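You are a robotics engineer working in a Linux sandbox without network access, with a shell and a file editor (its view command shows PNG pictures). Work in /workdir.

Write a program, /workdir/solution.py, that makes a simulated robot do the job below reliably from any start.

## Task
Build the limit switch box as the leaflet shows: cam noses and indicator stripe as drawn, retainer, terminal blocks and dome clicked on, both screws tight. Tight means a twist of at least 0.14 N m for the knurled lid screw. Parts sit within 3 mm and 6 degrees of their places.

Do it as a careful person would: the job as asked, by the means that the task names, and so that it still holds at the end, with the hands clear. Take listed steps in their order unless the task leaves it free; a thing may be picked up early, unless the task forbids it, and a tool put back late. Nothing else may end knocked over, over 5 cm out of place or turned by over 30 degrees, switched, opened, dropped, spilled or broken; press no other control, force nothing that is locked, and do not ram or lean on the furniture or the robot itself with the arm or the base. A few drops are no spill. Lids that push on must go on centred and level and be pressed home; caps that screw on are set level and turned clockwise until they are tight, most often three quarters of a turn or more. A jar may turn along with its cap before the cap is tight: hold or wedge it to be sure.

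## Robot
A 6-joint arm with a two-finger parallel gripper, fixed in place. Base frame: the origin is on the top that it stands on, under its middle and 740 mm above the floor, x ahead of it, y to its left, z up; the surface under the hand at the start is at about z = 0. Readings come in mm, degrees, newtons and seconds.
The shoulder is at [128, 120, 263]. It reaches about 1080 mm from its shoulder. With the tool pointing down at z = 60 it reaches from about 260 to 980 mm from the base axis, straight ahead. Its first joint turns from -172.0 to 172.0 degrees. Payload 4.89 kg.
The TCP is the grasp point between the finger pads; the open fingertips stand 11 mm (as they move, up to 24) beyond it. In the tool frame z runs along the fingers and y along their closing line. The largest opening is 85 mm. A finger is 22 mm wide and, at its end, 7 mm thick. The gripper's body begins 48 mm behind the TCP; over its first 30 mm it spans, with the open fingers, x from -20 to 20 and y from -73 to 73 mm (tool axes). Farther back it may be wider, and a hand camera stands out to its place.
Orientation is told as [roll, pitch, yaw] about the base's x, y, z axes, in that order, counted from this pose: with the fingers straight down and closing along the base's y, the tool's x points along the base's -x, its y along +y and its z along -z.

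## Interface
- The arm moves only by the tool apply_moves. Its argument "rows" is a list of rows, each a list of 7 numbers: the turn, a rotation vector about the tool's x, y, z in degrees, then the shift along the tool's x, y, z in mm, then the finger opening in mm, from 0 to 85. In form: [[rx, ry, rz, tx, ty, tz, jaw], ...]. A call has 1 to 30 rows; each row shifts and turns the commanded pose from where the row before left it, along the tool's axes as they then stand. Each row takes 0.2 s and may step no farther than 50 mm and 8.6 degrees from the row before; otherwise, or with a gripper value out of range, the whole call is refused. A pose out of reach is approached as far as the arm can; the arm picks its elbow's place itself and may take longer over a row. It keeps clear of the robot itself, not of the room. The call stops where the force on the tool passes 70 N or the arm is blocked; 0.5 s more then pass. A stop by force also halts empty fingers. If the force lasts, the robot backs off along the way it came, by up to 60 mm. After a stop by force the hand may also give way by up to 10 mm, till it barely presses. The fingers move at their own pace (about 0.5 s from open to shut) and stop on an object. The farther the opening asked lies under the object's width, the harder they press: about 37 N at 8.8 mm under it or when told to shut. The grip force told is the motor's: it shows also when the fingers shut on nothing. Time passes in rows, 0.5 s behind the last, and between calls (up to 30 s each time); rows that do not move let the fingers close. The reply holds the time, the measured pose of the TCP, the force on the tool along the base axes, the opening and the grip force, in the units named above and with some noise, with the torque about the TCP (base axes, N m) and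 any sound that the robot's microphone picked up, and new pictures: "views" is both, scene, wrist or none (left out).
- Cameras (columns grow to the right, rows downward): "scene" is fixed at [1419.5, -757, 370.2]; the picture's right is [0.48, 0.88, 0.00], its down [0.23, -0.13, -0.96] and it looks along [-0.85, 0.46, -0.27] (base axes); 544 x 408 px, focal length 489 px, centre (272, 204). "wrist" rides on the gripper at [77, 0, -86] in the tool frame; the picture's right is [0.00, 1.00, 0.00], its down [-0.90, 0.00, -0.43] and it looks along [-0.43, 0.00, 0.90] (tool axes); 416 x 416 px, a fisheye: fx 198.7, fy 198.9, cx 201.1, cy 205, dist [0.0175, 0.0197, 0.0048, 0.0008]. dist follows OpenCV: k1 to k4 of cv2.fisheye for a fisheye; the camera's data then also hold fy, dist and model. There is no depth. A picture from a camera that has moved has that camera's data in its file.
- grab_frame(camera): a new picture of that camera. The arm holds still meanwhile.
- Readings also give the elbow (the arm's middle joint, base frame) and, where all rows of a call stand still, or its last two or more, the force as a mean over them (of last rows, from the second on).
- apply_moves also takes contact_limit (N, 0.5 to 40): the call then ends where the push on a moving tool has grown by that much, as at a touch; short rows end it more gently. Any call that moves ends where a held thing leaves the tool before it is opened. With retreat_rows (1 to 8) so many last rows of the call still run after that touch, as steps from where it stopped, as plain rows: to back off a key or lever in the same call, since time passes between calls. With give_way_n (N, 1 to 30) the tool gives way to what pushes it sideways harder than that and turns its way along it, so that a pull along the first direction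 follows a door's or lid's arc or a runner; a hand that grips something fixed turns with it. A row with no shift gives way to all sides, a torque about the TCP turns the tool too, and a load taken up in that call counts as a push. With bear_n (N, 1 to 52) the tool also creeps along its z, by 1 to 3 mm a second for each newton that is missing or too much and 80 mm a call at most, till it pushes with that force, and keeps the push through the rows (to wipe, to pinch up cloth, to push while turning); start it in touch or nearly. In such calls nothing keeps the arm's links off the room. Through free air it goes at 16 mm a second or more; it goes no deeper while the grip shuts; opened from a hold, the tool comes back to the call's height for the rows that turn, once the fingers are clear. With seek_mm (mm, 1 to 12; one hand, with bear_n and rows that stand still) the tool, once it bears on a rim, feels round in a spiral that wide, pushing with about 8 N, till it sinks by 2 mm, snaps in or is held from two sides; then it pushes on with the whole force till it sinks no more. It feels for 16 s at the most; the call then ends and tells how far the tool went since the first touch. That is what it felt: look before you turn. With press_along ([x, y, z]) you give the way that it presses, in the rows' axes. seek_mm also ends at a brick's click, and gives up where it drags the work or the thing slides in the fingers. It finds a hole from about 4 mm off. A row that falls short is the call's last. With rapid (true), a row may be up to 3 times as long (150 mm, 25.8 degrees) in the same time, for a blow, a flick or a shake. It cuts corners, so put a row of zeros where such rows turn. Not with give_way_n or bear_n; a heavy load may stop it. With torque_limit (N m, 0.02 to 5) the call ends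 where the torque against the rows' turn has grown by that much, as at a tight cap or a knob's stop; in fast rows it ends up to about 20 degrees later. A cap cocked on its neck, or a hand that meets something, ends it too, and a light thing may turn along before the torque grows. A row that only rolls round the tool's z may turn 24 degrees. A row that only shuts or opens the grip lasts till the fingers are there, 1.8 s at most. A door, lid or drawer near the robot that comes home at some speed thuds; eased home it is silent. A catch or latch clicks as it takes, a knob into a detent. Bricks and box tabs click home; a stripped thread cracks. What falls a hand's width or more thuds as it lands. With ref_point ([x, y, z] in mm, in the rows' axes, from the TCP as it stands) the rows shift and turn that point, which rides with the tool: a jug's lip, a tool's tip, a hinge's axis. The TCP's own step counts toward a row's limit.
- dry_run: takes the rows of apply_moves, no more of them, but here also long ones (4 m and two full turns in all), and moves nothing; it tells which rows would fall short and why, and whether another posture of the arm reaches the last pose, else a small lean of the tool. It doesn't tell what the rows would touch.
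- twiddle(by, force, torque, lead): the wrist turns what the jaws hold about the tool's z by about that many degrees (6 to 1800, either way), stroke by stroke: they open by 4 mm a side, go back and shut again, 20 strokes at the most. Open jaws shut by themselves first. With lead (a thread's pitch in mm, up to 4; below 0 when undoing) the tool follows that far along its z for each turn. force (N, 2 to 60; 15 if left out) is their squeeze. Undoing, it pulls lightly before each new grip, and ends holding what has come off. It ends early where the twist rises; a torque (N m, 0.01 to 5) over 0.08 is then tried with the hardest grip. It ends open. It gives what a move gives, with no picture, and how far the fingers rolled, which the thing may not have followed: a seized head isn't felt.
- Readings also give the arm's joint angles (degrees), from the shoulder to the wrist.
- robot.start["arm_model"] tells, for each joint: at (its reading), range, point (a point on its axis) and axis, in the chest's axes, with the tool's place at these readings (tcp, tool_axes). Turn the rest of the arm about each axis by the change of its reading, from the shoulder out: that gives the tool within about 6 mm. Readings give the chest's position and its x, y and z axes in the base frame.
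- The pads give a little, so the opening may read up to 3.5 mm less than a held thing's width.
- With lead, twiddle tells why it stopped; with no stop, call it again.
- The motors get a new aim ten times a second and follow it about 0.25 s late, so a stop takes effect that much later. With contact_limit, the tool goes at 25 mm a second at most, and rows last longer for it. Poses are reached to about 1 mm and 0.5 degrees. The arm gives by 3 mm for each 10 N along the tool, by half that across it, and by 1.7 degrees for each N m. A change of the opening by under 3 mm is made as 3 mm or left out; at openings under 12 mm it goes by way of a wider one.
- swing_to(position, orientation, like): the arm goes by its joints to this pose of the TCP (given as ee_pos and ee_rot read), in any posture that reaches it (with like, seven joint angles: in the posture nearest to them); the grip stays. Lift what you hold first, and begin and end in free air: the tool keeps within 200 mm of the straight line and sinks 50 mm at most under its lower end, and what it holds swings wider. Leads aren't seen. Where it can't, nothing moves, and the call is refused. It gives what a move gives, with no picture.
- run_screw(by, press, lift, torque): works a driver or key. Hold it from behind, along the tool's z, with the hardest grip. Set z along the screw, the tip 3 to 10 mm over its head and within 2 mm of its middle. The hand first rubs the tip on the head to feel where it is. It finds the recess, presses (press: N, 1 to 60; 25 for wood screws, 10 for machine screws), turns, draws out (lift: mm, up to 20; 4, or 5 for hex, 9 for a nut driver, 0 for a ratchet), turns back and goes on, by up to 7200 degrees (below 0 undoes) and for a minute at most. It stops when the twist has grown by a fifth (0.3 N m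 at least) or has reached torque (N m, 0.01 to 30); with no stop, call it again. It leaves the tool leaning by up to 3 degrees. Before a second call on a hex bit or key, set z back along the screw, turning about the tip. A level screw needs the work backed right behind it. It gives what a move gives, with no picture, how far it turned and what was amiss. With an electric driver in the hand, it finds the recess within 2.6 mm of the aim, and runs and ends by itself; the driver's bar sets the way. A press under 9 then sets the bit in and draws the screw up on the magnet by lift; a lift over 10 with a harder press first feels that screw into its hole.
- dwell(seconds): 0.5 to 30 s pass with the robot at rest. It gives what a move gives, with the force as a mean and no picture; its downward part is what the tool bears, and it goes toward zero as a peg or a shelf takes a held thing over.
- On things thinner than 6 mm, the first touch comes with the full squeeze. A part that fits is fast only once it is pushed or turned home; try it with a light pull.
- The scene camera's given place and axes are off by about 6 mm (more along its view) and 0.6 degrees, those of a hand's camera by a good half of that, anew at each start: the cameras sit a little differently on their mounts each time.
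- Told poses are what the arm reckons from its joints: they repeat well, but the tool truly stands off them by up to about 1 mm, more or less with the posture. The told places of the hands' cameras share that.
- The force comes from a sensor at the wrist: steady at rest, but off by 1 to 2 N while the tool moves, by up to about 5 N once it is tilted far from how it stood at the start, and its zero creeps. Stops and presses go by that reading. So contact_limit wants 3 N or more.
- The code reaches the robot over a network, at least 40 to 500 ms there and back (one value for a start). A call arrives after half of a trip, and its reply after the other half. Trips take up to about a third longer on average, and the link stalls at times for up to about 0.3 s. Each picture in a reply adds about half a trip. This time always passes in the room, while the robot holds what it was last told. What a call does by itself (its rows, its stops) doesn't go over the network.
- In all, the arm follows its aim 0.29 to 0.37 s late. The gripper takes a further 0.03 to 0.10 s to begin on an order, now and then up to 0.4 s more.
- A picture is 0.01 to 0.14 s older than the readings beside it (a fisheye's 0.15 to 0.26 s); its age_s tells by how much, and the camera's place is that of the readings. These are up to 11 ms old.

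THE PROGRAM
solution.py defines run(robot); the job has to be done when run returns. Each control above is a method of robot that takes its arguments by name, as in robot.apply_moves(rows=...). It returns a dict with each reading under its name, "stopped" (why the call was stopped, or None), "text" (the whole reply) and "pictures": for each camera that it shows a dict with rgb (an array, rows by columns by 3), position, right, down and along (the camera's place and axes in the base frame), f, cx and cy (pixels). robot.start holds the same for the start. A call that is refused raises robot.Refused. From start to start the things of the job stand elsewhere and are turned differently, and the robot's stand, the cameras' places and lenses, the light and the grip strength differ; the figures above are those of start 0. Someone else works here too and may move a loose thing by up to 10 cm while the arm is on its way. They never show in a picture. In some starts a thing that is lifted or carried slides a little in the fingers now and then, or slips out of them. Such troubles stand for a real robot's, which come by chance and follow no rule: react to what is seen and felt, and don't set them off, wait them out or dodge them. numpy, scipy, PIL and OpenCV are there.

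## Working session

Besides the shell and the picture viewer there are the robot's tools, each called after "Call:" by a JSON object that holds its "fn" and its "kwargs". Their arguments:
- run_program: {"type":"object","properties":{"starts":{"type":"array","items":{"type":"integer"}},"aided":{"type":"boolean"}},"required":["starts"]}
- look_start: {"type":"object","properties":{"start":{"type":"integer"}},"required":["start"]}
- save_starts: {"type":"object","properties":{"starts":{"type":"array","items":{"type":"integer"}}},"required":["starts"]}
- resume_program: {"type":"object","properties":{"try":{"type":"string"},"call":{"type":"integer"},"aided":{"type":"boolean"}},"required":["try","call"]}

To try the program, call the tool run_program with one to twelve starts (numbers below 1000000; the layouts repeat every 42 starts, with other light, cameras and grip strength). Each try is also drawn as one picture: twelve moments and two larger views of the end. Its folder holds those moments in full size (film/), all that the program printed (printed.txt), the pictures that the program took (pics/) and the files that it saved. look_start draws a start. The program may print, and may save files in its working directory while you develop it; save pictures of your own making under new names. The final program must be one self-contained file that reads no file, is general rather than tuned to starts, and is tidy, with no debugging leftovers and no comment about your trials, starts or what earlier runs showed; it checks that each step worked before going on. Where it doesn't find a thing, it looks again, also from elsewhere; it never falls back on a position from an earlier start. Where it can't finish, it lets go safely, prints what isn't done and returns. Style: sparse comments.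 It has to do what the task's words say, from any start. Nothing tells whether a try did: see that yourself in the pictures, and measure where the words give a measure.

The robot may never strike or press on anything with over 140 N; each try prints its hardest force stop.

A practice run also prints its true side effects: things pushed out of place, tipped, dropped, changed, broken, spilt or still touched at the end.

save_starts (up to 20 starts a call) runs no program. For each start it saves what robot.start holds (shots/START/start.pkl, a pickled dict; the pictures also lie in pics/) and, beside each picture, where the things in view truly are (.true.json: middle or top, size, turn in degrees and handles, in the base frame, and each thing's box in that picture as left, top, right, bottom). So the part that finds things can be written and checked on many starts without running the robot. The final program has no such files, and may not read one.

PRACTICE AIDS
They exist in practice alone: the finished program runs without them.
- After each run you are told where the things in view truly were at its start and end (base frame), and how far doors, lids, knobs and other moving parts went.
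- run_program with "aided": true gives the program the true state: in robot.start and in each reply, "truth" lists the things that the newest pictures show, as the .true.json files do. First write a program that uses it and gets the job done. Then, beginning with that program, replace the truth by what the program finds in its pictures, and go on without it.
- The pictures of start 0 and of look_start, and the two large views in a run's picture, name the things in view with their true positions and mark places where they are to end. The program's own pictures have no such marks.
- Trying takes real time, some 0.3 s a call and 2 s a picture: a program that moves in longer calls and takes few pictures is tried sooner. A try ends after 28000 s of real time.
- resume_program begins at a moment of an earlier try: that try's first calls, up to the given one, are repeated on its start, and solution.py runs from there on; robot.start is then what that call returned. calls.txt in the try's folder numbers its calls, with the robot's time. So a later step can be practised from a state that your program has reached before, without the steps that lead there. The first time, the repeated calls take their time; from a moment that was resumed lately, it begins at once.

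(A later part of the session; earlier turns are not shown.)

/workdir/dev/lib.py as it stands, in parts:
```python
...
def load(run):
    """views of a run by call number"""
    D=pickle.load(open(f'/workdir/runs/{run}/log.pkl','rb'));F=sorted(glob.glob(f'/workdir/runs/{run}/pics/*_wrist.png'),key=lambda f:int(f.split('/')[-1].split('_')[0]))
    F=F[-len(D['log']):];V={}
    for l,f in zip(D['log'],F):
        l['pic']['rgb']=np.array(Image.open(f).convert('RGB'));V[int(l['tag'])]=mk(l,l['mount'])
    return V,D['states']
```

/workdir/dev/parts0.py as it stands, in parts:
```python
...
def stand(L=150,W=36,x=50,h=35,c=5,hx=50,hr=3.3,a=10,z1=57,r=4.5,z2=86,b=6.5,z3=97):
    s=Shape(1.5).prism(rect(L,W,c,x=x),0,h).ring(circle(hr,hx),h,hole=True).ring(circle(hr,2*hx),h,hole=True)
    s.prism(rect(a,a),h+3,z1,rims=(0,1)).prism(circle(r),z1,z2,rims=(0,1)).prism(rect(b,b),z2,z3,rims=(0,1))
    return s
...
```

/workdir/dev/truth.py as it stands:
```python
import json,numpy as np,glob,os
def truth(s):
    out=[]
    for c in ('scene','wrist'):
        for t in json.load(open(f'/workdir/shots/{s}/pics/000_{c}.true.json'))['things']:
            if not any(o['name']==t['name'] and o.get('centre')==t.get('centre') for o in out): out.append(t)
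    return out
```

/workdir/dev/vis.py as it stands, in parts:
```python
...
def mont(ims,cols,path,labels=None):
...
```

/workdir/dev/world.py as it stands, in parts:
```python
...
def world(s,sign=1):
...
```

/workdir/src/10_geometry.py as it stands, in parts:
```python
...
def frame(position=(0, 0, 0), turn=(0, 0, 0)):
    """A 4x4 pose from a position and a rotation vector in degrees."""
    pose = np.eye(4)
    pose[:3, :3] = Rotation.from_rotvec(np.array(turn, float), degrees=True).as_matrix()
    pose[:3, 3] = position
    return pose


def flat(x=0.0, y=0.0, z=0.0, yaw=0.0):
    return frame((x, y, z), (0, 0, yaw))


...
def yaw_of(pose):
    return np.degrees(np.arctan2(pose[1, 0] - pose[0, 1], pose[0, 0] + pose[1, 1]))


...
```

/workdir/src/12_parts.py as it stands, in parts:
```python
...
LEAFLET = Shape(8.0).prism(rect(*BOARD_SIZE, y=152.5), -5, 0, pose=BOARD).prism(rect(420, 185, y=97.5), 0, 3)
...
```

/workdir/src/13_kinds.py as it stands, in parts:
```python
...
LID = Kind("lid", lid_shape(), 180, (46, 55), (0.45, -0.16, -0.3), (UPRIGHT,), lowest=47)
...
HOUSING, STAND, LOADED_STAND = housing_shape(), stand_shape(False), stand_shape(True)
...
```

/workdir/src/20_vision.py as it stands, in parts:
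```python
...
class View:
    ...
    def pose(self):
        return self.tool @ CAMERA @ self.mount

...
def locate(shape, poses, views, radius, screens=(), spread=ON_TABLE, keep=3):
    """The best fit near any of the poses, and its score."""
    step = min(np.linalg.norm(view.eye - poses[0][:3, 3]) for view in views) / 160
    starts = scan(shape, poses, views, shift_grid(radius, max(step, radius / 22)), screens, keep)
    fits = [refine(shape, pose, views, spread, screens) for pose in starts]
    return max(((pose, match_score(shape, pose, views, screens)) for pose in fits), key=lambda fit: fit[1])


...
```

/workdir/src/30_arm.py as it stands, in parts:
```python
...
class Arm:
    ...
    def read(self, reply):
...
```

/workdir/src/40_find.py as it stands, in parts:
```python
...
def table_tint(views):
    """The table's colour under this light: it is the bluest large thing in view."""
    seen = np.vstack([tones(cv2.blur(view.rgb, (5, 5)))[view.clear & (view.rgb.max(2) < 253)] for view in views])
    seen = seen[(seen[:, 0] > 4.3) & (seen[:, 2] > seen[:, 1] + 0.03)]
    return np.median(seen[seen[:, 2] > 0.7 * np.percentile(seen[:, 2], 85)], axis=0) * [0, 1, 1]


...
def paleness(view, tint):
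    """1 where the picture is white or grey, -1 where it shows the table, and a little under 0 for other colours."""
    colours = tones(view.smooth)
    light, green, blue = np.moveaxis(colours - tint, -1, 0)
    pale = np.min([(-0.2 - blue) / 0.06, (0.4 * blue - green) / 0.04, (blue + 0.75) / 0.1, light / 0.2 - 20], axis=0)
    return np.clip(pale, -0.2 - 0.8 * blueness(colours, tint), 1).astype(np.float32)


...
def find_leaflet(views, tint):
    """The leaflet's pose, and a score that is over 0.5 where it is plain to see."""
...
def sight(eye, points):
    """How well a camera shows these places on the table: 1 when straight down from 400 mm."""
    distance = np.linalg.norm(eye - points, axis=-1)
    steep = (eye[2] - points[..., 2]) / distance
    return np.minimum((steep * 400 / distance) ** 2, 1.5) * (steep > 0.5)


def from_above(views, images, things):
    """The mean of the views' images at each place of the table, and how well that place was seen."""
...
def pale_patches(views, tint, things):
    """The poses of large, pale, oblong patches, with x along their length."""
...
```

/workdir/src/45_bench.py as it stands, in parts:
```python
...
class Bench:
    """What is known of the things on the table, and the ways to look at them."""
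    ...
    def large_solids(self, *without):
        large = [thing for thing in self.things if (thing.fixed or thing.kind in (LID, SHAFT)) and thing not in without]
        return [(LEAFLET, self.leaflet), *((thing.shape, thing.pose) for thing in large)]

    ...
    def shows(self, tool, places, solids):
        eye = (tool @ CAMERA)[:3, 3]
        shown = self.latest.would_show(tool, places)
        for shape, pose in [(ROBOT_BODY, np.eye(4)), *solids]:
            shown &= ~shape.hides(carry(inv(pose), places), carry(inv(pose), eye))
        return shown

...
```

```bash
cd /workdir; cat src/70_builder.py; cat dev/make.py dev/harness.py dev/brief.sh dev/calls.sh dev/lib.py dev/sub.py dev/sk.py
```

```text
# ---------------------------------------------------------------- building

class Builder(Handler):
    """Works through the leaflet."""

    def __init__(self, robot):
        arm = Arm(robot)
        super().__init__(arm, Bench(arm))
        self.done = self.slides = 0
        self.at_seat = self.tight = False

    def explore(self):
        bench = self.bench
        views = bench.find_fixtures(bench.look_around())
        views = bench.survey(places_within(bench.box.pose, 1080, 680), views)
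        bench.take_stock(views)
        if self.make_way():
            views = bench.survey(places_within(bench.box.pose, 1080, 680))
        bench.calibrate()
        bench.leaflet = refine(LEAFLET, bench.leaflet, views, ON_TABLE, reaches=(5, 3, 2))
        bench.take_stock(views)
        bench.mark_places()
        self.make_way()

    def build(self):
        if self.bench.box is None:  #dev
            self.explore()
            checkpoint(self)  #dev
        for step in STEPS[self.done:]:
            self.fit(step)
            self.done += 1
            checkpoint(self)  #dev

    def clear_up(self):
        """Puts down what is held, puts the leaflet back and takes the hand away."""
        if self.load:
            with contextlib.suppress(Mishap, Stuck):
                self.put_aside(self.lean)
        if self.load:
            self.arm.move(placed(self.arm.aim, self.arm.aim[:3, 3] * [1, 1, 0]), speed=25, contact_limit=4)
            self.let_go(self.width + 10, 60)
        self.put_leaflet_back()
        self.lift(max(0, 220 - self.arm.aim[2, 3]))

    def fit(self, step):
        """Fits one part, mending what goes wrong on the way."""
        thing, drives, setbacks, self.slides = None, 0, 0, 0
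        for _ in range(16):
            self.at_seat = thing is not None
            try:
                if thing is None:
                    drives = 0
                    self.fetch(step)
                    self.insert(step)
                elif step.forced and drives < 3 and self.is_within(step, thing, step.forced + 2):
                    drives += 1
                    self.tighten(step, thing) if step.kind is SCREW else self.press_on(step)
                elif step.kind is SCREW and drives:
                    break
                else:
                    drives = 0
                    self.take_back(step, thing)
                    self.insert(step)
            except (Mishap, OutOfReach) as mishap:
                note('MISHAP', mishap)  #dev
                self.recover(step)
                if isinstance(mishap, OutOfReach) and (self.load or not self.make_way()):
                    setbacks += 1
                    if setbacks > 2:
                        raise
            if thing in self.bench.things:
                self.bench.things.remove(thing)
            thing = self.inspect(step) if self.at_seat and not self.load else None
            if thing and self.is_home(step, thing, drives):
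                thing.fixed = True
                self.bench.unsettled.clear()
                return
        raise Stuck(f"the {step.kind.name} could not be fitted")

    def recover(self, step):
        if self.load and step.kind is not SHAFT:
            self.at_seat = False
            with contextlib.suppress(Mishap):
                self.put_aside(self.lean)

    def is_within(self, step, thing, height):
        """Whether the part stands straight on its seat, or no more than this over it."""
        offset = inv(self.bench.box.pose @ step.seat) @ thing.pose
        turned = abs(wrap(yaw_of(offset), step.kind.period)) if step.kind.period else 0
        return np.hypot(*offset[:2, 3]) < 2.2 and offset[2, 3] < height and tilt_of(offset) < 5 and turned < 5

    def is_home(self, step, thing, drives):
        if step.kind is SCREW:
            return self.tight and drives and self.is_within(step, thing, 2.8)
        if step.clicks:
            return self.is_within(step, thing, 2.5 if self.arm.clicked else 1.0) and (self.arm.clicked or drives > 2)
        return self.is_within(step, thing, 1.2 if step.forced else 2.0) and (drives or not step.forced)

    def fetch(self, step):
        """Ends with the part in the fingers, held so that it can be fitted."""
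        bench, kind = self.bench, step.kind

        def suits(pose):
            return kind not in (SCREW, SHAFT) or fitting_grasp(step, pose, bench.box.pose, bench.room())

        for _ in range(8):
            if self.load:
                return
            thing = bench.find(kind)
            room = bench.room(thing)
            note('found', kind.name, thing.pose[:3, 3], round(yaw_of(thing.pose)), round(tilt_of(thing.pose)), round(thing.score, 2))  #dev
            sketch(thing.views[0], [(thing.shape, thing.pose)])  #dev
            fitting = fitting_grasp(step, thing.pose, bench.box.pose, room)
            grasp = fitting or staging_grasp(kind, thing.pose, room)
            if not grasp:
                if not self.make_way():
                    self.drag_clear(thing)
                continue
            note('fitting' if fitting else 'staging', round(grasp.cost), round(grasp.lean), round(grasp.end_lean), grasp.opening)  #dev
            square = self.take(thing, grasp)
            if fitting and square:
                self.measure_load()
                return self.lift(40)
            self.lift(30)
            self.put_aside(grasp.end_lean if square else grasp.lean, suits)
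        raise Stuck(f"the {kind.name} can't be brought into a pose in which it can be taken")

    def take_back(self, step, thing):
        """Lifts off a part that has stuck on its way."""
        yaws = yaw_of(thing.pose) - yaw_of(step.seat) + np.array(step.hands)
        grasps = [upright_grasp(step.kind, thing.pose, yaw, step.tips) for yaw in yaws]
        grasp = min(grasps, key=lambda grasp: abs(posture(grasp.tool[None])[2][0]))
        grasp.opening = round(grasp.width + 7)
        self.take(thing, grasp)
        self.measure_load()
        self.lift(max(10, step.entry + 10 - (inv(self.bench.box.pose @ step.seat) @ thing.pose)[2, 3]))

    def insert(self, step):
        arm, bench = self.arm, self.bench
        room = bench.room()
        seat = seat_for(step, bench.box.pose, self.held, room)
        if seat is None:
            raise Mishap("the hand has no room at the seat")
        self.travel(raised(seat @ inv(self.held), step.entry + 8), room)
        self.at_seat = True
        if self.has_slid() and self.slides < 3 and step.kind is not SHAFT:
            self.slides += 1
            raise Mishap(f"the {step.kind.name} has slid in the fingers")
        goal = bench.drift([(self.load.shape, arm.pose @ self.held)]) @ seat @ inv(self.held)
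        arm.reach(raised(goal, step.entry + 3))
        arm.clicked = False
        if not self.feel_in(step, goal):
            self.lift(step.entry + 10 - (arm.pose[2, 3] - goal[2, 3]))
            self.held = self.held @ flat(yaw=90 * (step.kind is SHAFT))
            raise Mishap(f"the {step.kind.name} does not go in")
        self.press([step.push], goal)
        self.let_go(self.width + 6, step.entry + 25)

    def feel_in(self, step, goal):
        """Lowers the part until only the last stretch is left, feeling for the way where it catches."""
        arm, tries, last = self.arm, 0, np.inf
        while tries < 4:
            gap = self.touch_down(placed(arm.aim, [*arm.aim[:2, 3], goal[2, 3] - 3])) - 3
            note('gap', round(gap, 1), arm.pose[:2, 3] - goal[:2, 3])  #dev
            if gap < step.forced + 1.5:
                return True
            tries, last = (tries if gap > last - 3 else 0) + 1, gap
            if tries % 2 or not step.kind.period:
                self.bear(10, [STILL] * 3, seek_mm=2 + tries)
            else:
                self.bear(8, [[0, 0, tries * turn / 2, 0, 0, 0] for turn in (1, 1, -1, -1, -1, -1, 1, 1) for _ in range(2)])
            self.bear(2, [STILL] * 4)
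        return False

    def press(self, forces, goal):
        for force in forces:
            self.bear(force, [STILL] * 8)
            note('press', force, round(self.arm.pose[2, 3] - goal[2, 3], 1), self.arm.clicked)  #dev
            if self.arm.clicked:
                break
        self.bear(2, [STILL] * 5)

    def press_on(self, step):
        """Presses a part home with the closed fingertips."""
        seat = self.bench.box.pose @ step.seat
        top = carry(seat, EZ * step.kind.shape.points[:, 2].max()) + EZ * finger_tip(0)
        tools = np.array([pointing_down(top, yaw_of(self.bench.box.pose) + hand) for hand in step.hands])
        tool = tools[np.abs(posture(tools)[2]).argmin()]
        self.arm.jaw = 0.0
        self.travel(raised(tool, step.forced + 8), self.bench.room())
        self.touch_down(raised(tool, -3))
        self.press((18, 30, 42, 52), tool)
        self.lift(40)

    def inspect(self, step):
        """The part as it stands on or over its seat; None if it isn't there."""
        bench, shape = self.bench, step.kind.shape
        seat = bench.box.pose @ step.seat
        thing = Thing(shape, seat, step.kind)
        bench.things.append(thing)
        views, screens = bench.look_closely(thing), bench.screens(thing)
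        guesses = [raised(seat, height) for height in np.arange(-3, step.entry + 3, 1.5)]
        spread = np.array([1, 1, 1, 1, 1, 3 * bool(step.kind.period)])
        thing.pose, thing.score = locate(shape, guesses, views, 5, screens, spread, keep=4)
        thing.views = views
        note('inspect', step.kind.name, round(thing.score, 2), (inv(seat) @ thing.pose)[:3, 3], turn_of(inv(seat) @ thing.pose))  #dev
        for view in views: sketch(view, [(shape, thing.pose, screens)])  #dev
        if thing.score > 0.3:
            return thing
        bench.things.remove(thing)
        bench.unsettled.append(seat[:3, 3])
        return None

    def tighten(self, step, thing):
        """Turns the screw by its knurled head; it is tight when the twist is reached twice running."""
        arm, box = self.arm, self.bench.box.pose
        pose = placed(box, [*(box @ step.seat)[:2, 3], thing.pose[2, 3]])
        grasps = [upright_grasp(SCREW, pose, yaw_of(box) + turn, step.tips) for turn in range(0, 360, 90)]
        grasp = min(grasps, key=lambda grasp: abs(posture(grasp.tool[None])[2][0]))
        arm.jaw = grasp.width + 10
        self.travel(raised(grasp.tool, 25), self.bench.room())
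        self.touch_down(grasp.tool)
        self.tight = arm.twiddle(1800) and arm.twiddle(30)
        self.lift(40)


def run(robot):
    builder = Builder(robot)
    restore(builder)  #dev
    for stage in (builder.build, builder.clear_up):
        try:
            stage()
        except (Stuck, Mishap, robot.Refused) as problem:
            print(f"Trouble: {problem}.")
    if builder.done < len(STEPS):
        print("Not fitted:", ", ".join(step.kind.name for step in STEPS[builder.done:]))
    else:
        print("The limit switch box is built.")
"""make.py final | dev [stop] | resume RUN DONE [stop]"""
import sys,glob,pickle,re
src=''.join(open(f).read() for f in sorted(glob.glob('/workdir/src/*.py')))
a=sys.argv[1:]
if a[0]=='final':
    src=''.join(l for l in src.splitlines(True) if not l.rstrip().endswith('#dev'))
else:
    src+=open('/workdir/dev/harness.py').read();rest=a[1:]
    if a[0]=='resume':
        S=pickle.load(open(f'/workdir/runs/{a[1]}/log.pkl','rb'))['states'][int(a[2])];src+=f'STATE={S!r}\n';print('resume at call',S['call']);rest=a[3:]
    if rest: src+=f'STOP_AFTER[0]={rest[0]}\n'
compile(src,'solution.py','exec');open('/workdir/solution.py','w').write(src)


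# ---- dev harness
import pickle,base64,time,traceback,zlib
np.set_printoptions(suppress=True,precision=1,linewidth=250)
TRACE=[];LOG=[];SKETCH=[];NCALL=[0];NOW=[0.0];STOP_AFTER=[99];STATES={}
def _fmt(x):
    if isinstance(x,dict): return '{'+', '.join(f'{k}:{_fmt(v)}' for k,v in x.items())+'}'
    if isinstance(x,tuple): return '('+' '.join(_fmt(v) for v in x)+')'
    return str(x)
def note(*a): TRACE.append(f'# {NCALL[0]} '+' '.join(_fmt(x) for x in a))
def sketch(view,*sets):
    for items in sets:
        P=carry(items[0][1],items[0][0].middle);mm=1.0*np.ptp(items[0][0].points,axis=0).max()+6;n=240
        c=view.project(P[None])[0];s=n/(2*min(208,mm*200/np.linalg.norm(P-view.eye)));M=np.array([[s,0,n/2-s*c[0]],[0,s,n/2-s*c[1]]])
        im=cv2.warpAffine(view.rgb.astype(np.uint8),M,(n,n),flags=cv2.INTER_CUBIC)
        for it in items:
            for p in (view.contour(it[0],it[1],it[2] if len(it)>2 else ())[1]@M[:,:2].T+M[:,2])[::2]: cv2.circle(im,(int(p[0]*8),int(p[1]*8)),6,(255,0,255),-1,cv2.LINE_AA,3)
        SKETCH.append((NCALL[0],cv2.imencode('.jpg',im[...,::-1])[1].tobytes()))
class _Spy:
    def __init__(s,r): s.r=r;s.start=r.start;s.Refused=r.Refused;s.last=None;s.so=[]
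    def __getattr__(s,name):
        def call(**k):
            NCALL[0]+=1
            try: d=getattr(s.r,name)(**k)
            except s.r.Refused as e: TRACE.append(f'{NCALL[0]} {name} REFUSED {e}');raise
            s.last=d
            if name=='grab_frame': TRACE.append(f'{NCALL[0]} pic {len(LOG)}');return d
            o={a:b for a,b in k.items() if a not in('rows','press_along')}
            if 'rows' in k: o['n']=len(k['rows']);o['j']=round(k['rows'][-1][6])
            extra=[l for l in d['text'].split('\n') if not l.startswith(('time_s','ee_','contact_f','mean f','torque:','opening','grasp_f','joint','elbow','chest'))]
            ex=' | '.join(extra).replace("the force on the tool changed by as much as was asked; the commanded pose now lies on the row's line, as far along as the tool got",'touch');so=[x for x in ex.split(' | ') if x.startswith('stops so far')];ex=' | '.join(x for x in ex.split(' | ') if x not in s.so);s.so=so or s.so
            if 'ee_pos' in d: TRACE.append(f"{NCALL[0]} {name[:7]} {_fmt(o)} t={d['time_s']} p={d['ee_pos']} r={d['ee_rot']} F={d.get('mean force',d['contact_force'])} T={d['torque']} o={d['opening']} g={d['grasp_force']} {ex}")
            else: TRACE.append(f'{NCALL[0]} {name} {ex}')
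            return d
        return call
_look=Arm.look
def _logged(self):
    v=_look(self);d=self.robot.last;pic=dict(d['pictures']['wrist']);pic['rgb']=cv2.imencode('.png',pic['rgb'])[1].tobytes() if KEEP_PICS else None
    LOG.append(dict(tag=str(NCALL[0]),pic=pic,tool=v.tool.copy(),opening=self.opening,truth=d.get('truth'),mount=self.mount.copy()));return v
Arm.look=_logged
KEEP_PICS=False
_KINDS={k.name:k for k in (*SMALL_KINDS,LID)}
def _state(b):
    B=b.bench;a=b.arm
    th=[('box' if t is B.box else 'stand' if t is B.stand else t.kind.name if t.kind else t.shape.corners[0][:len(t.shape.corners[0])//2,:2].tolist(),t.pose.tolist(),None if t.colour is None else list(map(float,t.colour)),t.fixed,float(t.score)) for t in B.things]
    return dict(call=NCALL[0],things=th,leaflet=B.leaflet.tolist(),tint=B.tint.tolist(),mount=a.mount.tolist(),offs=np.array(a.camera_offsets[-25:]).tolist(),aim=a.aim.tolist(),jaw=a.jaw,done=b.done,outline=hull(B.places[:,:2]).tolist(),home=b.leaflet_home.tolist(),offset=list(b.leaflet_offset))
class _Halt(BaseException): pass
def checkpoint(b):
    STATES[b.done]=_state(b);note('CHECKPOINT',b.done,'t',b.arm.reply['time_s'],'real',round(time.time()-NOW[0]),'cpu',round(time.process_time()))
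    if b.done>=STOP_AFTER[0]: raise _Halt
def restore(b):
    if not STATE: return
    S=STATE;B=b.bench;a=b.arm;NCALL[0]=S['call'];b.done=S['done'];B.leaflet=np.array(S['leaflet']);B.tint=np.array(S['tint']);a.mount[:]=S['mount'];a.camera_offsets=list(np.array(S['offs']));a.aim=np.array(S['aim']);a.jaw=S['jaw'];b.leaflet_home=np.array(S['home']);b.leaflet_offset=tuple(S.get('offset',(0,0,0)))
    for k,p,c,f,sc in S['things']:
        kind=_KINDS.get(k) if isinstance(k,str) else None
        t=Thing(kind.shape if kind else HOUSING if k=='box' else STAND if k=='stand' else Shape().prism(np.array(k),0,24,0),np.array(p),kind,None if c is None else np.array(c),f,sc or (0.5 if kind in (LID,SHAFT) else 0));B.things.append(t)
        if k=='box': B.box=t
        if k=='stand': B.stand=t
    o=np.array(S['outline'],np.float32);P=places_within(B.box.pose,1100,700,15)*[1,1,0];B.places=P[[cv2.pointPolygonTest(o,p[:2].tolist(),True)>-1 for p in P]];B.look()
_run=run
def run(robot):
    NOW[0]=time.time()
    try: _run(_Spy(robot))
    except _Halt: pass
    except Exception: print(traceback.format_exc()[-1500:]);TRACE.append(traceback.format_exc())
    finally:
        open('trace.txt','w').write('\n'.join(TRACE)+'\n');pickle.dump(dict(log=LOG,sketch=SKETCH,states=STATES),open('log.pkl','wb'))
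        print('calls',NCALL[0],'pics',len(LOG),'real',round(time.time()-NOW[0]),'cpu',round(time.process_time()),'done',max(STATES,default=None),'mishaps',sum('MISHAP' in l for l in TRACE))
STATE=None
#!/bin/bash
# brief.sh RUN [from to]: only the unusual
awk -v a=${2:-0} -v b=${3:-99999} '{n=($1=="#")?$2:$1} n>=a&&n<=b' /workdir/runs/$1/trace.txt | python3 -c "
import sys,re
for l in sys.stdin:
    l=l.rstrip();w=l.split();show=False
    if l.startswith('#'):
        t=w[2];num=lambda s:[float(x) for x in re.findall(r'-?\d+\.?\d*',s)]
        if t in('MISHAP','drag','leaflet','box','searchbox') or t=='way' and '[]' not in l: show=True
        elif t=='found': show=float(w[-1])<.45
        elif t=='pre': show=float(w[3])<.4 or max(map(abs,num(l[l.index('['):])))>1.3
        elif t=='hold': v=num(l[l.index('['):]);show=w[3]=='1' and (float(w[4])<.35 or max(map(abs,v[:3]))>1.3 or max(map(abs,v[3:]))>3)
        elif t=='gap': show=float(w[3])>9
        elif t=='inspect': v=num(l[l.index('inspect'):]);show=v[0]<.42 or max(map(abs,v[1:3]))>1.4 or v[3]>5.2
        elif t=='drift': show=float(w[3])<.45
        elif t=='examine': show=max(float(x) for x in re.findall(r' (-?\d\.\d+)\)',l))<.42
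    else: show=bool(re.search('thud|crack|out of reach|passed its|REFUSED|stops so|left the|blocked|Error|line |rose',l));l=re.sub(r' (T|g|r)=(\[[^]]*\]|\S+)','',l)
    if show: print(l[:${W:-190}])
"
#!/bin/bash
awk -v a=$2 -v b=$3 '{n=($1=="#")?$2:$1} n>=a&&n<=b' /workdir/runs/$1/trace.txt | grep -v ' pic ' | sed -E 's/apply_m //; s/ T=\[[^]]*\]//; s/; the commanded pose is now the measured one//; s/the tool went since the first touch/went/; s/it sank and bears again, or is held from two sides/SANK/; s/, /,/g' | cut -c1-${W:-230}
import glob,pickle,sys,json,time
sys.path.insert(0,'/workdir/dev')
from vis import mont,grid,plane
for _f in sorted(glob.glob('/workdir/src/*.py')): exec(compile(open(_f).read(),_f,'exec'))
def mk(l,mount):
    if 'tool' in l: T=l['tool']
    else:
        p=l['pic'];T=frame(p['position']);T[:3,:3]=Rotation.from_matrix(np.column_stack([p[k] for k in ('right','down','along')])).as_matrix();T=frame([.7,-.63,0])@T@inv(CAMERA)
    v=View(l['pic'],T,l['opening'],mount);v.tag=l['tag'];return v
def crop(v,P,half,n=400):
    c=v.project(np.array([P],float))[0];s=n/(2*half)
    M=np.array([[s,0,n/2-s*c[0]],[0,s,n/2-s*c[1]]])
    return cv2.warpAffine(v.rgb.astype(np.uint8),M,(n,n),flags=cv2.INTER_CUBIC),M
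def draw(v,items,P=None,mm=None,n=400,seek=False):
    P=items[0][1][:3,3] if P is None else np.array(P,float)
    mm=mm or 1.35*np.abs(items[0][0].points).max()+4
    im,M=crop(v,P,min(208,mm*200/np.linalg.norm(P-v.eye)),n)
    for it in items:
        _,px,nr,w=v.contour(it[0],it[1],it[2] if len(it)>2 else ())
        for p in px@M[:,:2].T+M[:,2]: cv2.circle(im,(int(p[0]*8),int(p[1]*8)),8,(255,0,255),-1,cv2.LINE_AA,3)
    return im
np.set_printoptions(suppress=True,precision=2,linewidth=170)
def note(*a): pass
def sketch(*a): pass
from PIL import Image
def load(run):
    """views of a run by call number"""
    D=pickle.load(open(f'/workdir/runs/{run}/log.pkl','rb'));F=sorted(glob.glob(f'/workdir/runs/{run}/pics/*_wrist.png'),key=lambda f:int(f.split('/')[-1].split('_')[0]))
    F=F[-len(D['log']):];V={}
    for l,f in zip(D['log'],F):
        l['pic']['rgb']=np.array(Image.open(f).convert('RGB'));V[int(l['tag'])]=mk(l,l['mount'])
    return V,D['states']
def sub(p,*pairs):
    p='/workdir/src/'+p.removesuffix('.py')+'.py';s=open(p).read()
    for a,b in zip(pairs[::2],pairs[1::2]):
        assert s.count(a)==1,(p,a,s.count(a));s=s.replace(a,b)
    open(p,'w').write(s)
def between(p,a,b,new):
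    p='/workdir/src/'+p.removesuffix('.py')+'.py';s=open(p).read();i=s.index(a);j=s.index(b,i) if b else len(s);open(p,'w').write(s[:i]+new+s[j:])
"""sk.py RUN from to: montage of sketches"""
import sys,pickle,cv2,numpy as np
sys.path.insert(0,'/workdir/dev');from vis import mont
S=pickle.load(open(f'/workdir/runs/{sys.argv[1]}/log.pkl','rb'))['sketch'];r=list(map(int,sys.argv[2:]))
S=[s for s in S if any(a<=s[0]<=b for a,b in zip(r[::2],r[1::2]))]
mont([cv2.imdecode(np.frombuffer(s[1],np.uint8),1)[...,::-1] for s in S],6,'/workdir/v/a.jpg',[s[0] for s in S])
```

```bash
cd /workdir; cat runs/020_start0/printed.txt | tail; cat runs/020_start0/trace.txt | cut -c1-170; ls runs/020_start0; cat dev/vis.py | head -30; cat dev/world.py; cat dev/t_plan.py
```

```text
Trouble: the housing or the shaft's stand was not found.
Not fitted: bush, shaft, red cam, spacer, green cam, microswitch, insulator, microswitch, retainer, blue terminal block, yellow terminal block, grey terminal block, lid, lid screw, lid screw, indicator drum, dome
calls 32 pics 14 real 64 cpu 17 done None mishaps 0
1 apply_m {n:2, j:85} t=1.1 p=[494.7, -91.8, 400.3] r=[0.0, -0.1, 0.0] F=[0.3, -0.6, -0.2] T=[0.1, 0.04, -0.01] o=85.0 g=0.1 
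2 apply_m {n:7, j:85} t=3.2 p=[563.7, -130.6, 489.8] r=[-0.2, -0.1, -29.2] F=[-0.37, -0.04, 1.03] T=[0.0, -0.07, -0.01] o=85.0 g=0.1 
3 pic 0
4 apply_m {n:18, j:85} t=7.5 p=[563.7, -130.6, 490.5] r=[-0.1, -0.2, 90.3] F=[-0.12, -0.04, 0.38] T=[-0.01, -0.04, -0.01] o=85.0 g=0.0 
5 pic 1
6 apply_m {n:30, j:85} t=14.3 p=[563.9, -131.1, 489.9] r=[-0.2, 0.0, -149.6] F=[0.4, 0.1, -0.3] T=[-0.01, 0.07, 0.01] o=85.0 g=0.1 
7 apply_m {n:3, j:85} t=15.6 p=[563.9, -131.0, 489.9] r=[-0.2, 0.0, -149.5] F=[0.53, 0.01, -0.21] T=[0.02, 0.1, 0.01] o=85.0 g=0.1 
8 pic 2
9 apply_m {n:18, j:85} t=25.4 p=[414.9, -586.5, 379.7] r=[-0.1, 0.1, -78.8] F=[0.09, -0.58, -0.15] T=[0.02, 0.03, 0.02] o=85.0 g=0.0 
10 pic 3
11 apply_m {n:6, j:85} t=27.4 p=[330.9, -586.8, 379.4] r=[-0.1, 0.1, -85.2] F=[-0.14, -0.04, -0.1] T=[0.04, 0.05, 0.0] o=85.0 g=0.1 
12 pic 4
13 apply_m {n:20, j:85} t=32.1 p=[750.3, -417.7, 379.7] r=[0.2, 0.1, 38.6] F=[-0.08, -0.28, 0.24] T=[0.07, -0.1, 0.01] o=85.0 g=0.0 
14 pic 5
15 apply_m {n:17, j:85} t=36.3 p=[414.2, -335.0, 379.7] r=[0.2, 0.2, -63.3] F=[-0.35, 0.2, 0.26] T=[0.0, -0.02, 0.02] o=85.0 g=0.1 
16 pic 6
17 apply_m {n:13, j:85} t=39.6 p=[246.5, -419.1, 380.4] r=[-0.1, -0.2, 4.2] F=[0.08, 0.12, 0.44] T=[-0.03, 0.08, 0.02] o=85.0 g=0.0 
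18 pic 7
19 apply_m {n:21, j:85} t=44.6 p=[749.9, -249.9, 379.6] r=[-0.1, 0.2, -129.6] F=[0.48, -0.21, 0.4] T=[0.09, 0.0, 0.01] o=85.0 g=0.0 
20 pic 8
21 apply_m {n:20, j:85} t=49.4 p=[246.7, -587.5, 379.9] r=[0.0, 0.0, -2.0] F=[-0.23, 0.29, 0.18] T=[-0.05, 0.08, 0.0] o=85.0 g=0.0 
22 pic 9
23 apply_m {n:9, j:85} t=57.3 p=[283.3, -763.1, 330.3] r=[-0.1, -0.1, -3.4] F=[0.13, -0.35, 0.34] T=[0.04, 0.01, 0.01] o=85.0 g=0.1 
24 pic 10
25 apply_m {n:7, j:85} t=59.5 p=[200.2, -847.4, 330.0] r=[-0.2, 0.0, -10.3] F=[0.1, 0.18, 0.56] T=[-0.02, 0.03, 0.02] o=85.0 g=0.0 
26 apply_m {n:4, j:85} t=61.0 p=[198.2, -846.4, 330.1] r=[0.3, -0.2, -10.9] F=[0.77, -0.2, 0.33] T=[0.06, 0.13, 0.0] o=85.0 g=0.0 
27 pic 11
28 apply_m {n:10, j:85} t=63.8 p=[115.5, -594.0, 330.6] r=[0.1, 0.1, -14.9] F=[0.41, -0.1, 0.53] T=[0.03, 0.08, 0.02] o=85.0 g=0.0 
29 pic 12
30 apply_m {n:23, j:85} t=69.2 p=[451.4, -594.9, 330.8] r=[0.1, 0.1, -166.7] F=[0.61, -0.12, 0.63] T=[0.05, 0.1, 0.02] o=85.0 g=0.0 
31 pic 13
32 apply_m {n:3, j:85} t=75.9 p=[451.4, -594.9, 330.7] r=[0.1, 0.1, -166.7] F=[0.7, -0.12, 0.63] T=[0.02, 0.13, 0.01] o=85.0 g=0.0 
calls.txt
film
film.png
log.pkl
pics
printed.txt
solution.py
trace.txt
import pickle,numpy as np,cv2
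from PIL import Image
def mont(ims,cols,path,labels=None):
    h=max(i.shape[0] for i in ims);w=max(i.shape[1] for i in ims);rows=(len(ims)+cols-1)//cols
    M=np.zeros((rows*h,cols*w,3),np.uint8)
    for k,i in enumerate(ims):
        i=np.ascontiguousarray(i).copy()
        if i.ndim==2: i=np.dstack([i]*3)
        i=np.clip(i,0,255).astype(np.uint8)
        if labels: cv2.putText(i,str(labels[k]),(3,14),0,0.45,(255,255,0),1)
        M[(k//cols)*h:(k//cols)*h+i.shape[0],(k%cols)*w:(k%cols)*w+i.shape[1]]=i
    Image.fromarray(M).save(path,quality=92) if path.endswith('jpg') else Image.fromarray(M).save(path)
def proj(c,P):
    Q=(np.asarray(P,float)-c['position'])@np.array([c['right'],c['down'],c['along']]).T
    if c.get('model')=='fisheye':
        r=np.hypot(Q[...,0],Q[...,1]);t=np.arctan2(r,Q[...,2]);k=c['dist'];t2=t*t
        td=t*(1+t2*(k[0]+t2*(k[1]+t2*(k[2]+t2*k[3]))))/np.maximum(r,1e-9)
        return np.stack([c['cx']+c['f']*td*Q[...,0],c['cy']+c['fy']*td*Q[...,1]],-1)
    return np.stack([c['cx']+c['f']*Q[...,0]/Q[...,2],c['cy']+c['f']*Q[...,1]/Q[...,2]],-1)
def plane(c,o,ex,ey,w,h,s,interp=cv2.INTER_CUBIC):
    X,Y=np.meshgrid((np.arange(int(w*s))+.5)/s-w/2,(np.arange(int(h*s))+.5)/s-h/2)
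    P=np.array(o)+X[...,None]*np.array(ex)+Y[...,None]*np.array(ey)
    m=proj(c,P).astype(np.float32)
    return cv2.remap(c['rgb'],m[...,0],m[...,1],interp)
def look(c,P,w,n):
    P=np.array(P,float);d=P-c['position'];d/=np.linalg.norm(d);ex=np.cross(c['down'],d);ex/=np.linalg.norm(ex);ey=np.cross(d,ex)
    return plane(c,P,ex,-ey if False else ey,w,w,n/w)
def grid(im,w,h,s,step=10,col=(255,60,60)):
    im=im.copy();o=im.copy()
    for v in np.arange(-(w//2//step)*step,w/2,step):
from truth import truth
LP={s:p[0] for s,p in pickle.load(open('/workdir/dev/leaflets.pkl','rb')).items()}
for s,(x,y,w) in {3:(602,-89,4),7:(451,-134,-5),8:(582,-118,-2),13:(693,11,-46),25:(765,18,-53),28:(491,-81,3),41:(504,-167,-2),34:(378,-141,7)}.items(): LP[s]=flat(x,y,0,w)
NAMES={'shaft bush':BUSH,'cam shaft':SHAFT,'red cam':RED_CAM,'cam spacer':SPACER,'green cam':GREEN_CAM,'microswitch':SWITCH,'switch insulator':INSULATOR,'switch box lid':LID,'indicator drum':DRUM,'switch retainer':RETAINER,'grey terminal block':GREY_BLOCK,'blue terminal block':BLUE_BLOCK,'yellow terminal block':YELLOW_BLOCK,'knurled lid screw':SCREW,'clear dome':DOME}
def world(s,sign=1):
    T=truth(s);sh=[t for t in T if t['name']=='cam shaft'][0];S=flat(*sh['centre'][:2],0,sh['yaw']);H=S@flat(-165,-115)
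    b=Bench(None);b.box=Thing(HOUSING,H,fixed=True);b.stand=Thing(STAND,S,fixed=True);b.things=[b.box,b.stand]
    L=LP[s];d=inv(H)@L
    b.leaflet=L if abs(d[1,3]-235)<60 and abs(yaw_of(d))<15 else H@flat(-40,230)
    for t in T:
        k=NAMES[t['name']];P=flat(yaw=t['yaw']-(k is SCREW)*(90+180*(t['tilt']>90)))@spin(EX,sign*t['tilt']);P[:3,3]=t['centre']-carry(P,k.shape.middle)
        if t['tilt']==0: P[2,3]=t['foot_top_z'][0]
        if k is SCREW: P[2,3]+=8.6-carry(P,(0,0,61))[2]
        b.things.append(Thing(k.shape,P,k))
    return b
exec(open('/workdir/dev/lib.py').read());exec(open('/workdir/dev/world.py').read())
for s in map(int,sys.argv[1:]):
    t0=time.time();b=world(s);out=[];home=b.leaflet;off=(0,0,0)
    for _ in range(2):
        way=leaflet_way(home,off,b.box.pose,b.things)
        if way: off=way[-1];b.leaflet=slid(home,*off);out.append(f'WAY {off} {time.time()-t0:.0f}s')
    b.mark_places()
    for step in STEPS:
        th=next((t for t in b.things if t.kind is step.kind and not t.fixed),None)
        if th is None: continue
        for rnd in range(4):
            room=b.room(th);g=fitting_grasp(step,th.pose,b.box.pose,room);rho=round(np.linalg.norm((th.middle-SHOULDER)[:2]))
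            h=g or staging_grasp(th.kind,th.pose,room)
            if h is None: out.append(f'NONE {th.kind.name} {rho}');break
            if room.route(raised(pointing_down(b.box.pose[:3,3]),200),raised(h.tool,40),hand_points(h.opening)) is None: out.append(f'NOWAY {th.kind.name} {rho}')
            if g:
                end=seat_for(step,b.box.pose,g.held,room)@inv(g.held)
                if room.route(raised(g.tool,40),raised(end,step.entry+8),hand_points(g.opening)) is None: out.append(f'NOROUTE {th.kind.name}')
                if rnd>1: out.append(f'{th.kind.name[:8]} x{rnd}')
                break
            T=list(itertools.islice(free_spots(th.kind,h.tool,h.held,h.end_lean,h.opening,room,b.places),60))
            suits=lambda p: th.kind is not SCREW or fitting_grasp(step,p,b.box.pose,room)
            sp=next((t for t in itertools.chain((t for t in T if suits(t@h.held)),T) if room.route(raised(h.tool,30),raised(t,32),hand_points(h.opening)) is not None),None)
            if sp is None: out.append(f'NOSPOT {th.kind.name} {rho} {len(T)}');break
            th.pose=sp@h.held
            if tilt_of(th.pose)<15: th.pose=flat(*th.pose[:2,3],0,yaw_of(th.pose))
        else: out.append(f'LOOP {th.kind.name}')
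        th.pose=b.box.pose@step.seat;th.fixed=True
    print(s,f'{time.time()-t0:.0f}s',' | '.join(out),flush=True)
```

```bash
cd /workdir; cat > /tmp/a.py <<'E'
exec(open('/workdir/dev/lib.py').read());exec(open('/workdir/dev/world.py').read())
V,S=load('020_start0');vs=list(V.values())
mont([v.rgb for v in vs[:12]],4,'v/a.jpg',[v.tag for v in vs])
w=world(0);print('true leaf',w.leaflet[:3,3],yaw_of(w.leaflet),'box',w.box.pose[:3,3],yaw_of(w.box.pose))
t=table_tint(vs[:3]);L,s=find_leaflet(vs[:3],t);print(t,L[:3,3],yaw_of(L),s)
E
python3 /tmp/a.py
```

```text
true leaf [548.65 -82.77  -0.01] -2.583658715134533 box [ 550. -320.    0.] 0.0
[0.   0.22 0.43] [550.42 -87.48  -0.05] -2.6618783050635466 0.5554210980625939
```

View /workdir/v/a.jpg

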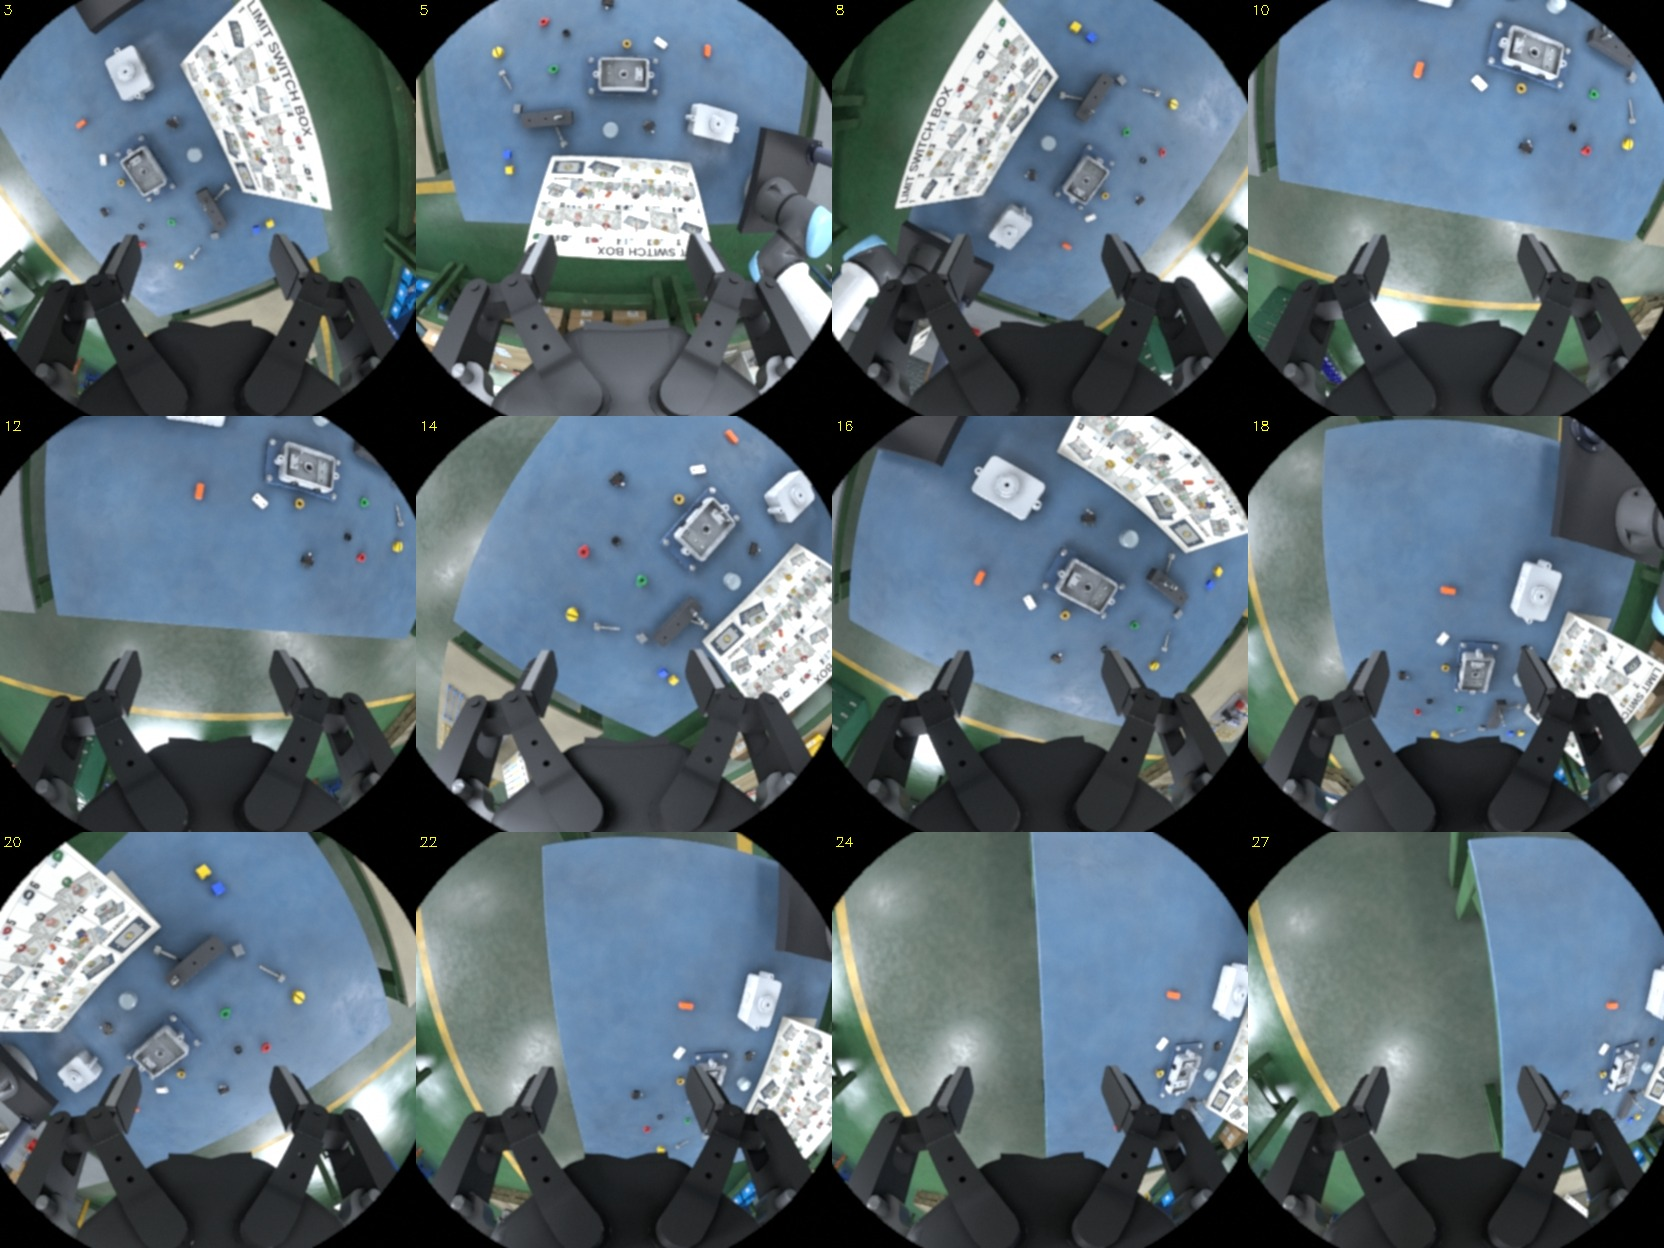

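```bash
cd /workdir; cat > /tmp/a.py <<'E'
exec(open('/workdir/dev/lib.py').read());exec(open('/workdir/dev/world.py').read())
V,S=load('020_start0');vs=list(V.values())
w=world(0);print('stand',w.stand.pose[:3,3])
t=table_tint(vs[:3]);L,s=find_leaflet(vs[:3],t)
b=Bench(None);b.leaflet=L;b.tint=t;b.latest=vs[2]
ims=[]
for n in (3,10):
    views=vs[:n]
    pale=from_above(views,[paleness(v,t) for v in views],b.large_solids())[0][...,0]
    ims.append(cv2.resize((pale[150:550,50:450]+1)*127,None,fx=2,fy=2))
    for patch in pale_patches(views,t,b.large_solids()):
        near = sorted(views, key=lambda view: -sight(view.eye, patch[:3, 3])* b.shows(view.tool, patch[None, :3, 3], b.large_solids())[0])[:3]
        fits = [locate(shape, [patch @ flat(yaw=yaw) @ frame(-shape.middle * [1, 1, 0]) for yaw in (0, -5, 5, 180, 175, 185)], near, 22, [(LEAFLET, L)]) for shape in (HOUSING, LOADED_STAND, LID.shape)]
        print(n,patch[:2,3],[v.tag for v in near],[(p[:2,3],round(s,2)) for p,s in fits])
mont(ims,2,'v/a.jpg')
E
python3 /tmp/a.py
```

```text
stand [ 715. -205.    0.]
3 [ 548.75 -326.25] ['5', '3', '8'] [(array([ 553.44, -319.73]), np.float64(0.38)), (array([ 607.54, -307.13]), np.float64(0.28)), (array([ 550.28, -321.97]), np.float64(0.42))]
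3 [ 277.56 -204.45] ['3', '5', '8'] [(array([ 284.93, -204.54]), np.float64(0.25)), (array([ 230.12, -175.9 ]), np.float64(0.27)), (array([ 290.3 , -205.19]), np.float64(0.44))]
3 [ 768.75 -205.  ] ['8', '5', '3'] [(array([ 769.94, -203.13]), np.float64(0.12)), (array([ 713.06, -205.6 ]), np.float64(0.27)), (array([ 762.61, -194.39]), np.float64(0.12))]
10 [ 550. -320.] ['16', '14', '10'] [(array([ 549.17, -317.87]), np.float64(0.44)), (array([ 507.  , -338.82]), np.float64(0.25)), (array([ 544.68, -316.4 ]), np.float64(0.37))]
10 [ 284.77 -199.72] ['16', '18', '3'] [(array([ 286.77, -200.  ]), np.float64(0.24)), (array([ 228.55, -177.48]), np.float64(0.16)), (array([ 287.44, -201.98]), np.float64(0.62))]
10 [ 766.25 -203.75] ['20', '14', '8'] [(array([ 776.02, -219.1 ]), np.float64(0.11)), (array([ 712.57, -205.22]), np.float64(0.25)), (array([ 785.68, -201.97]), np.float64(0.11))]
```

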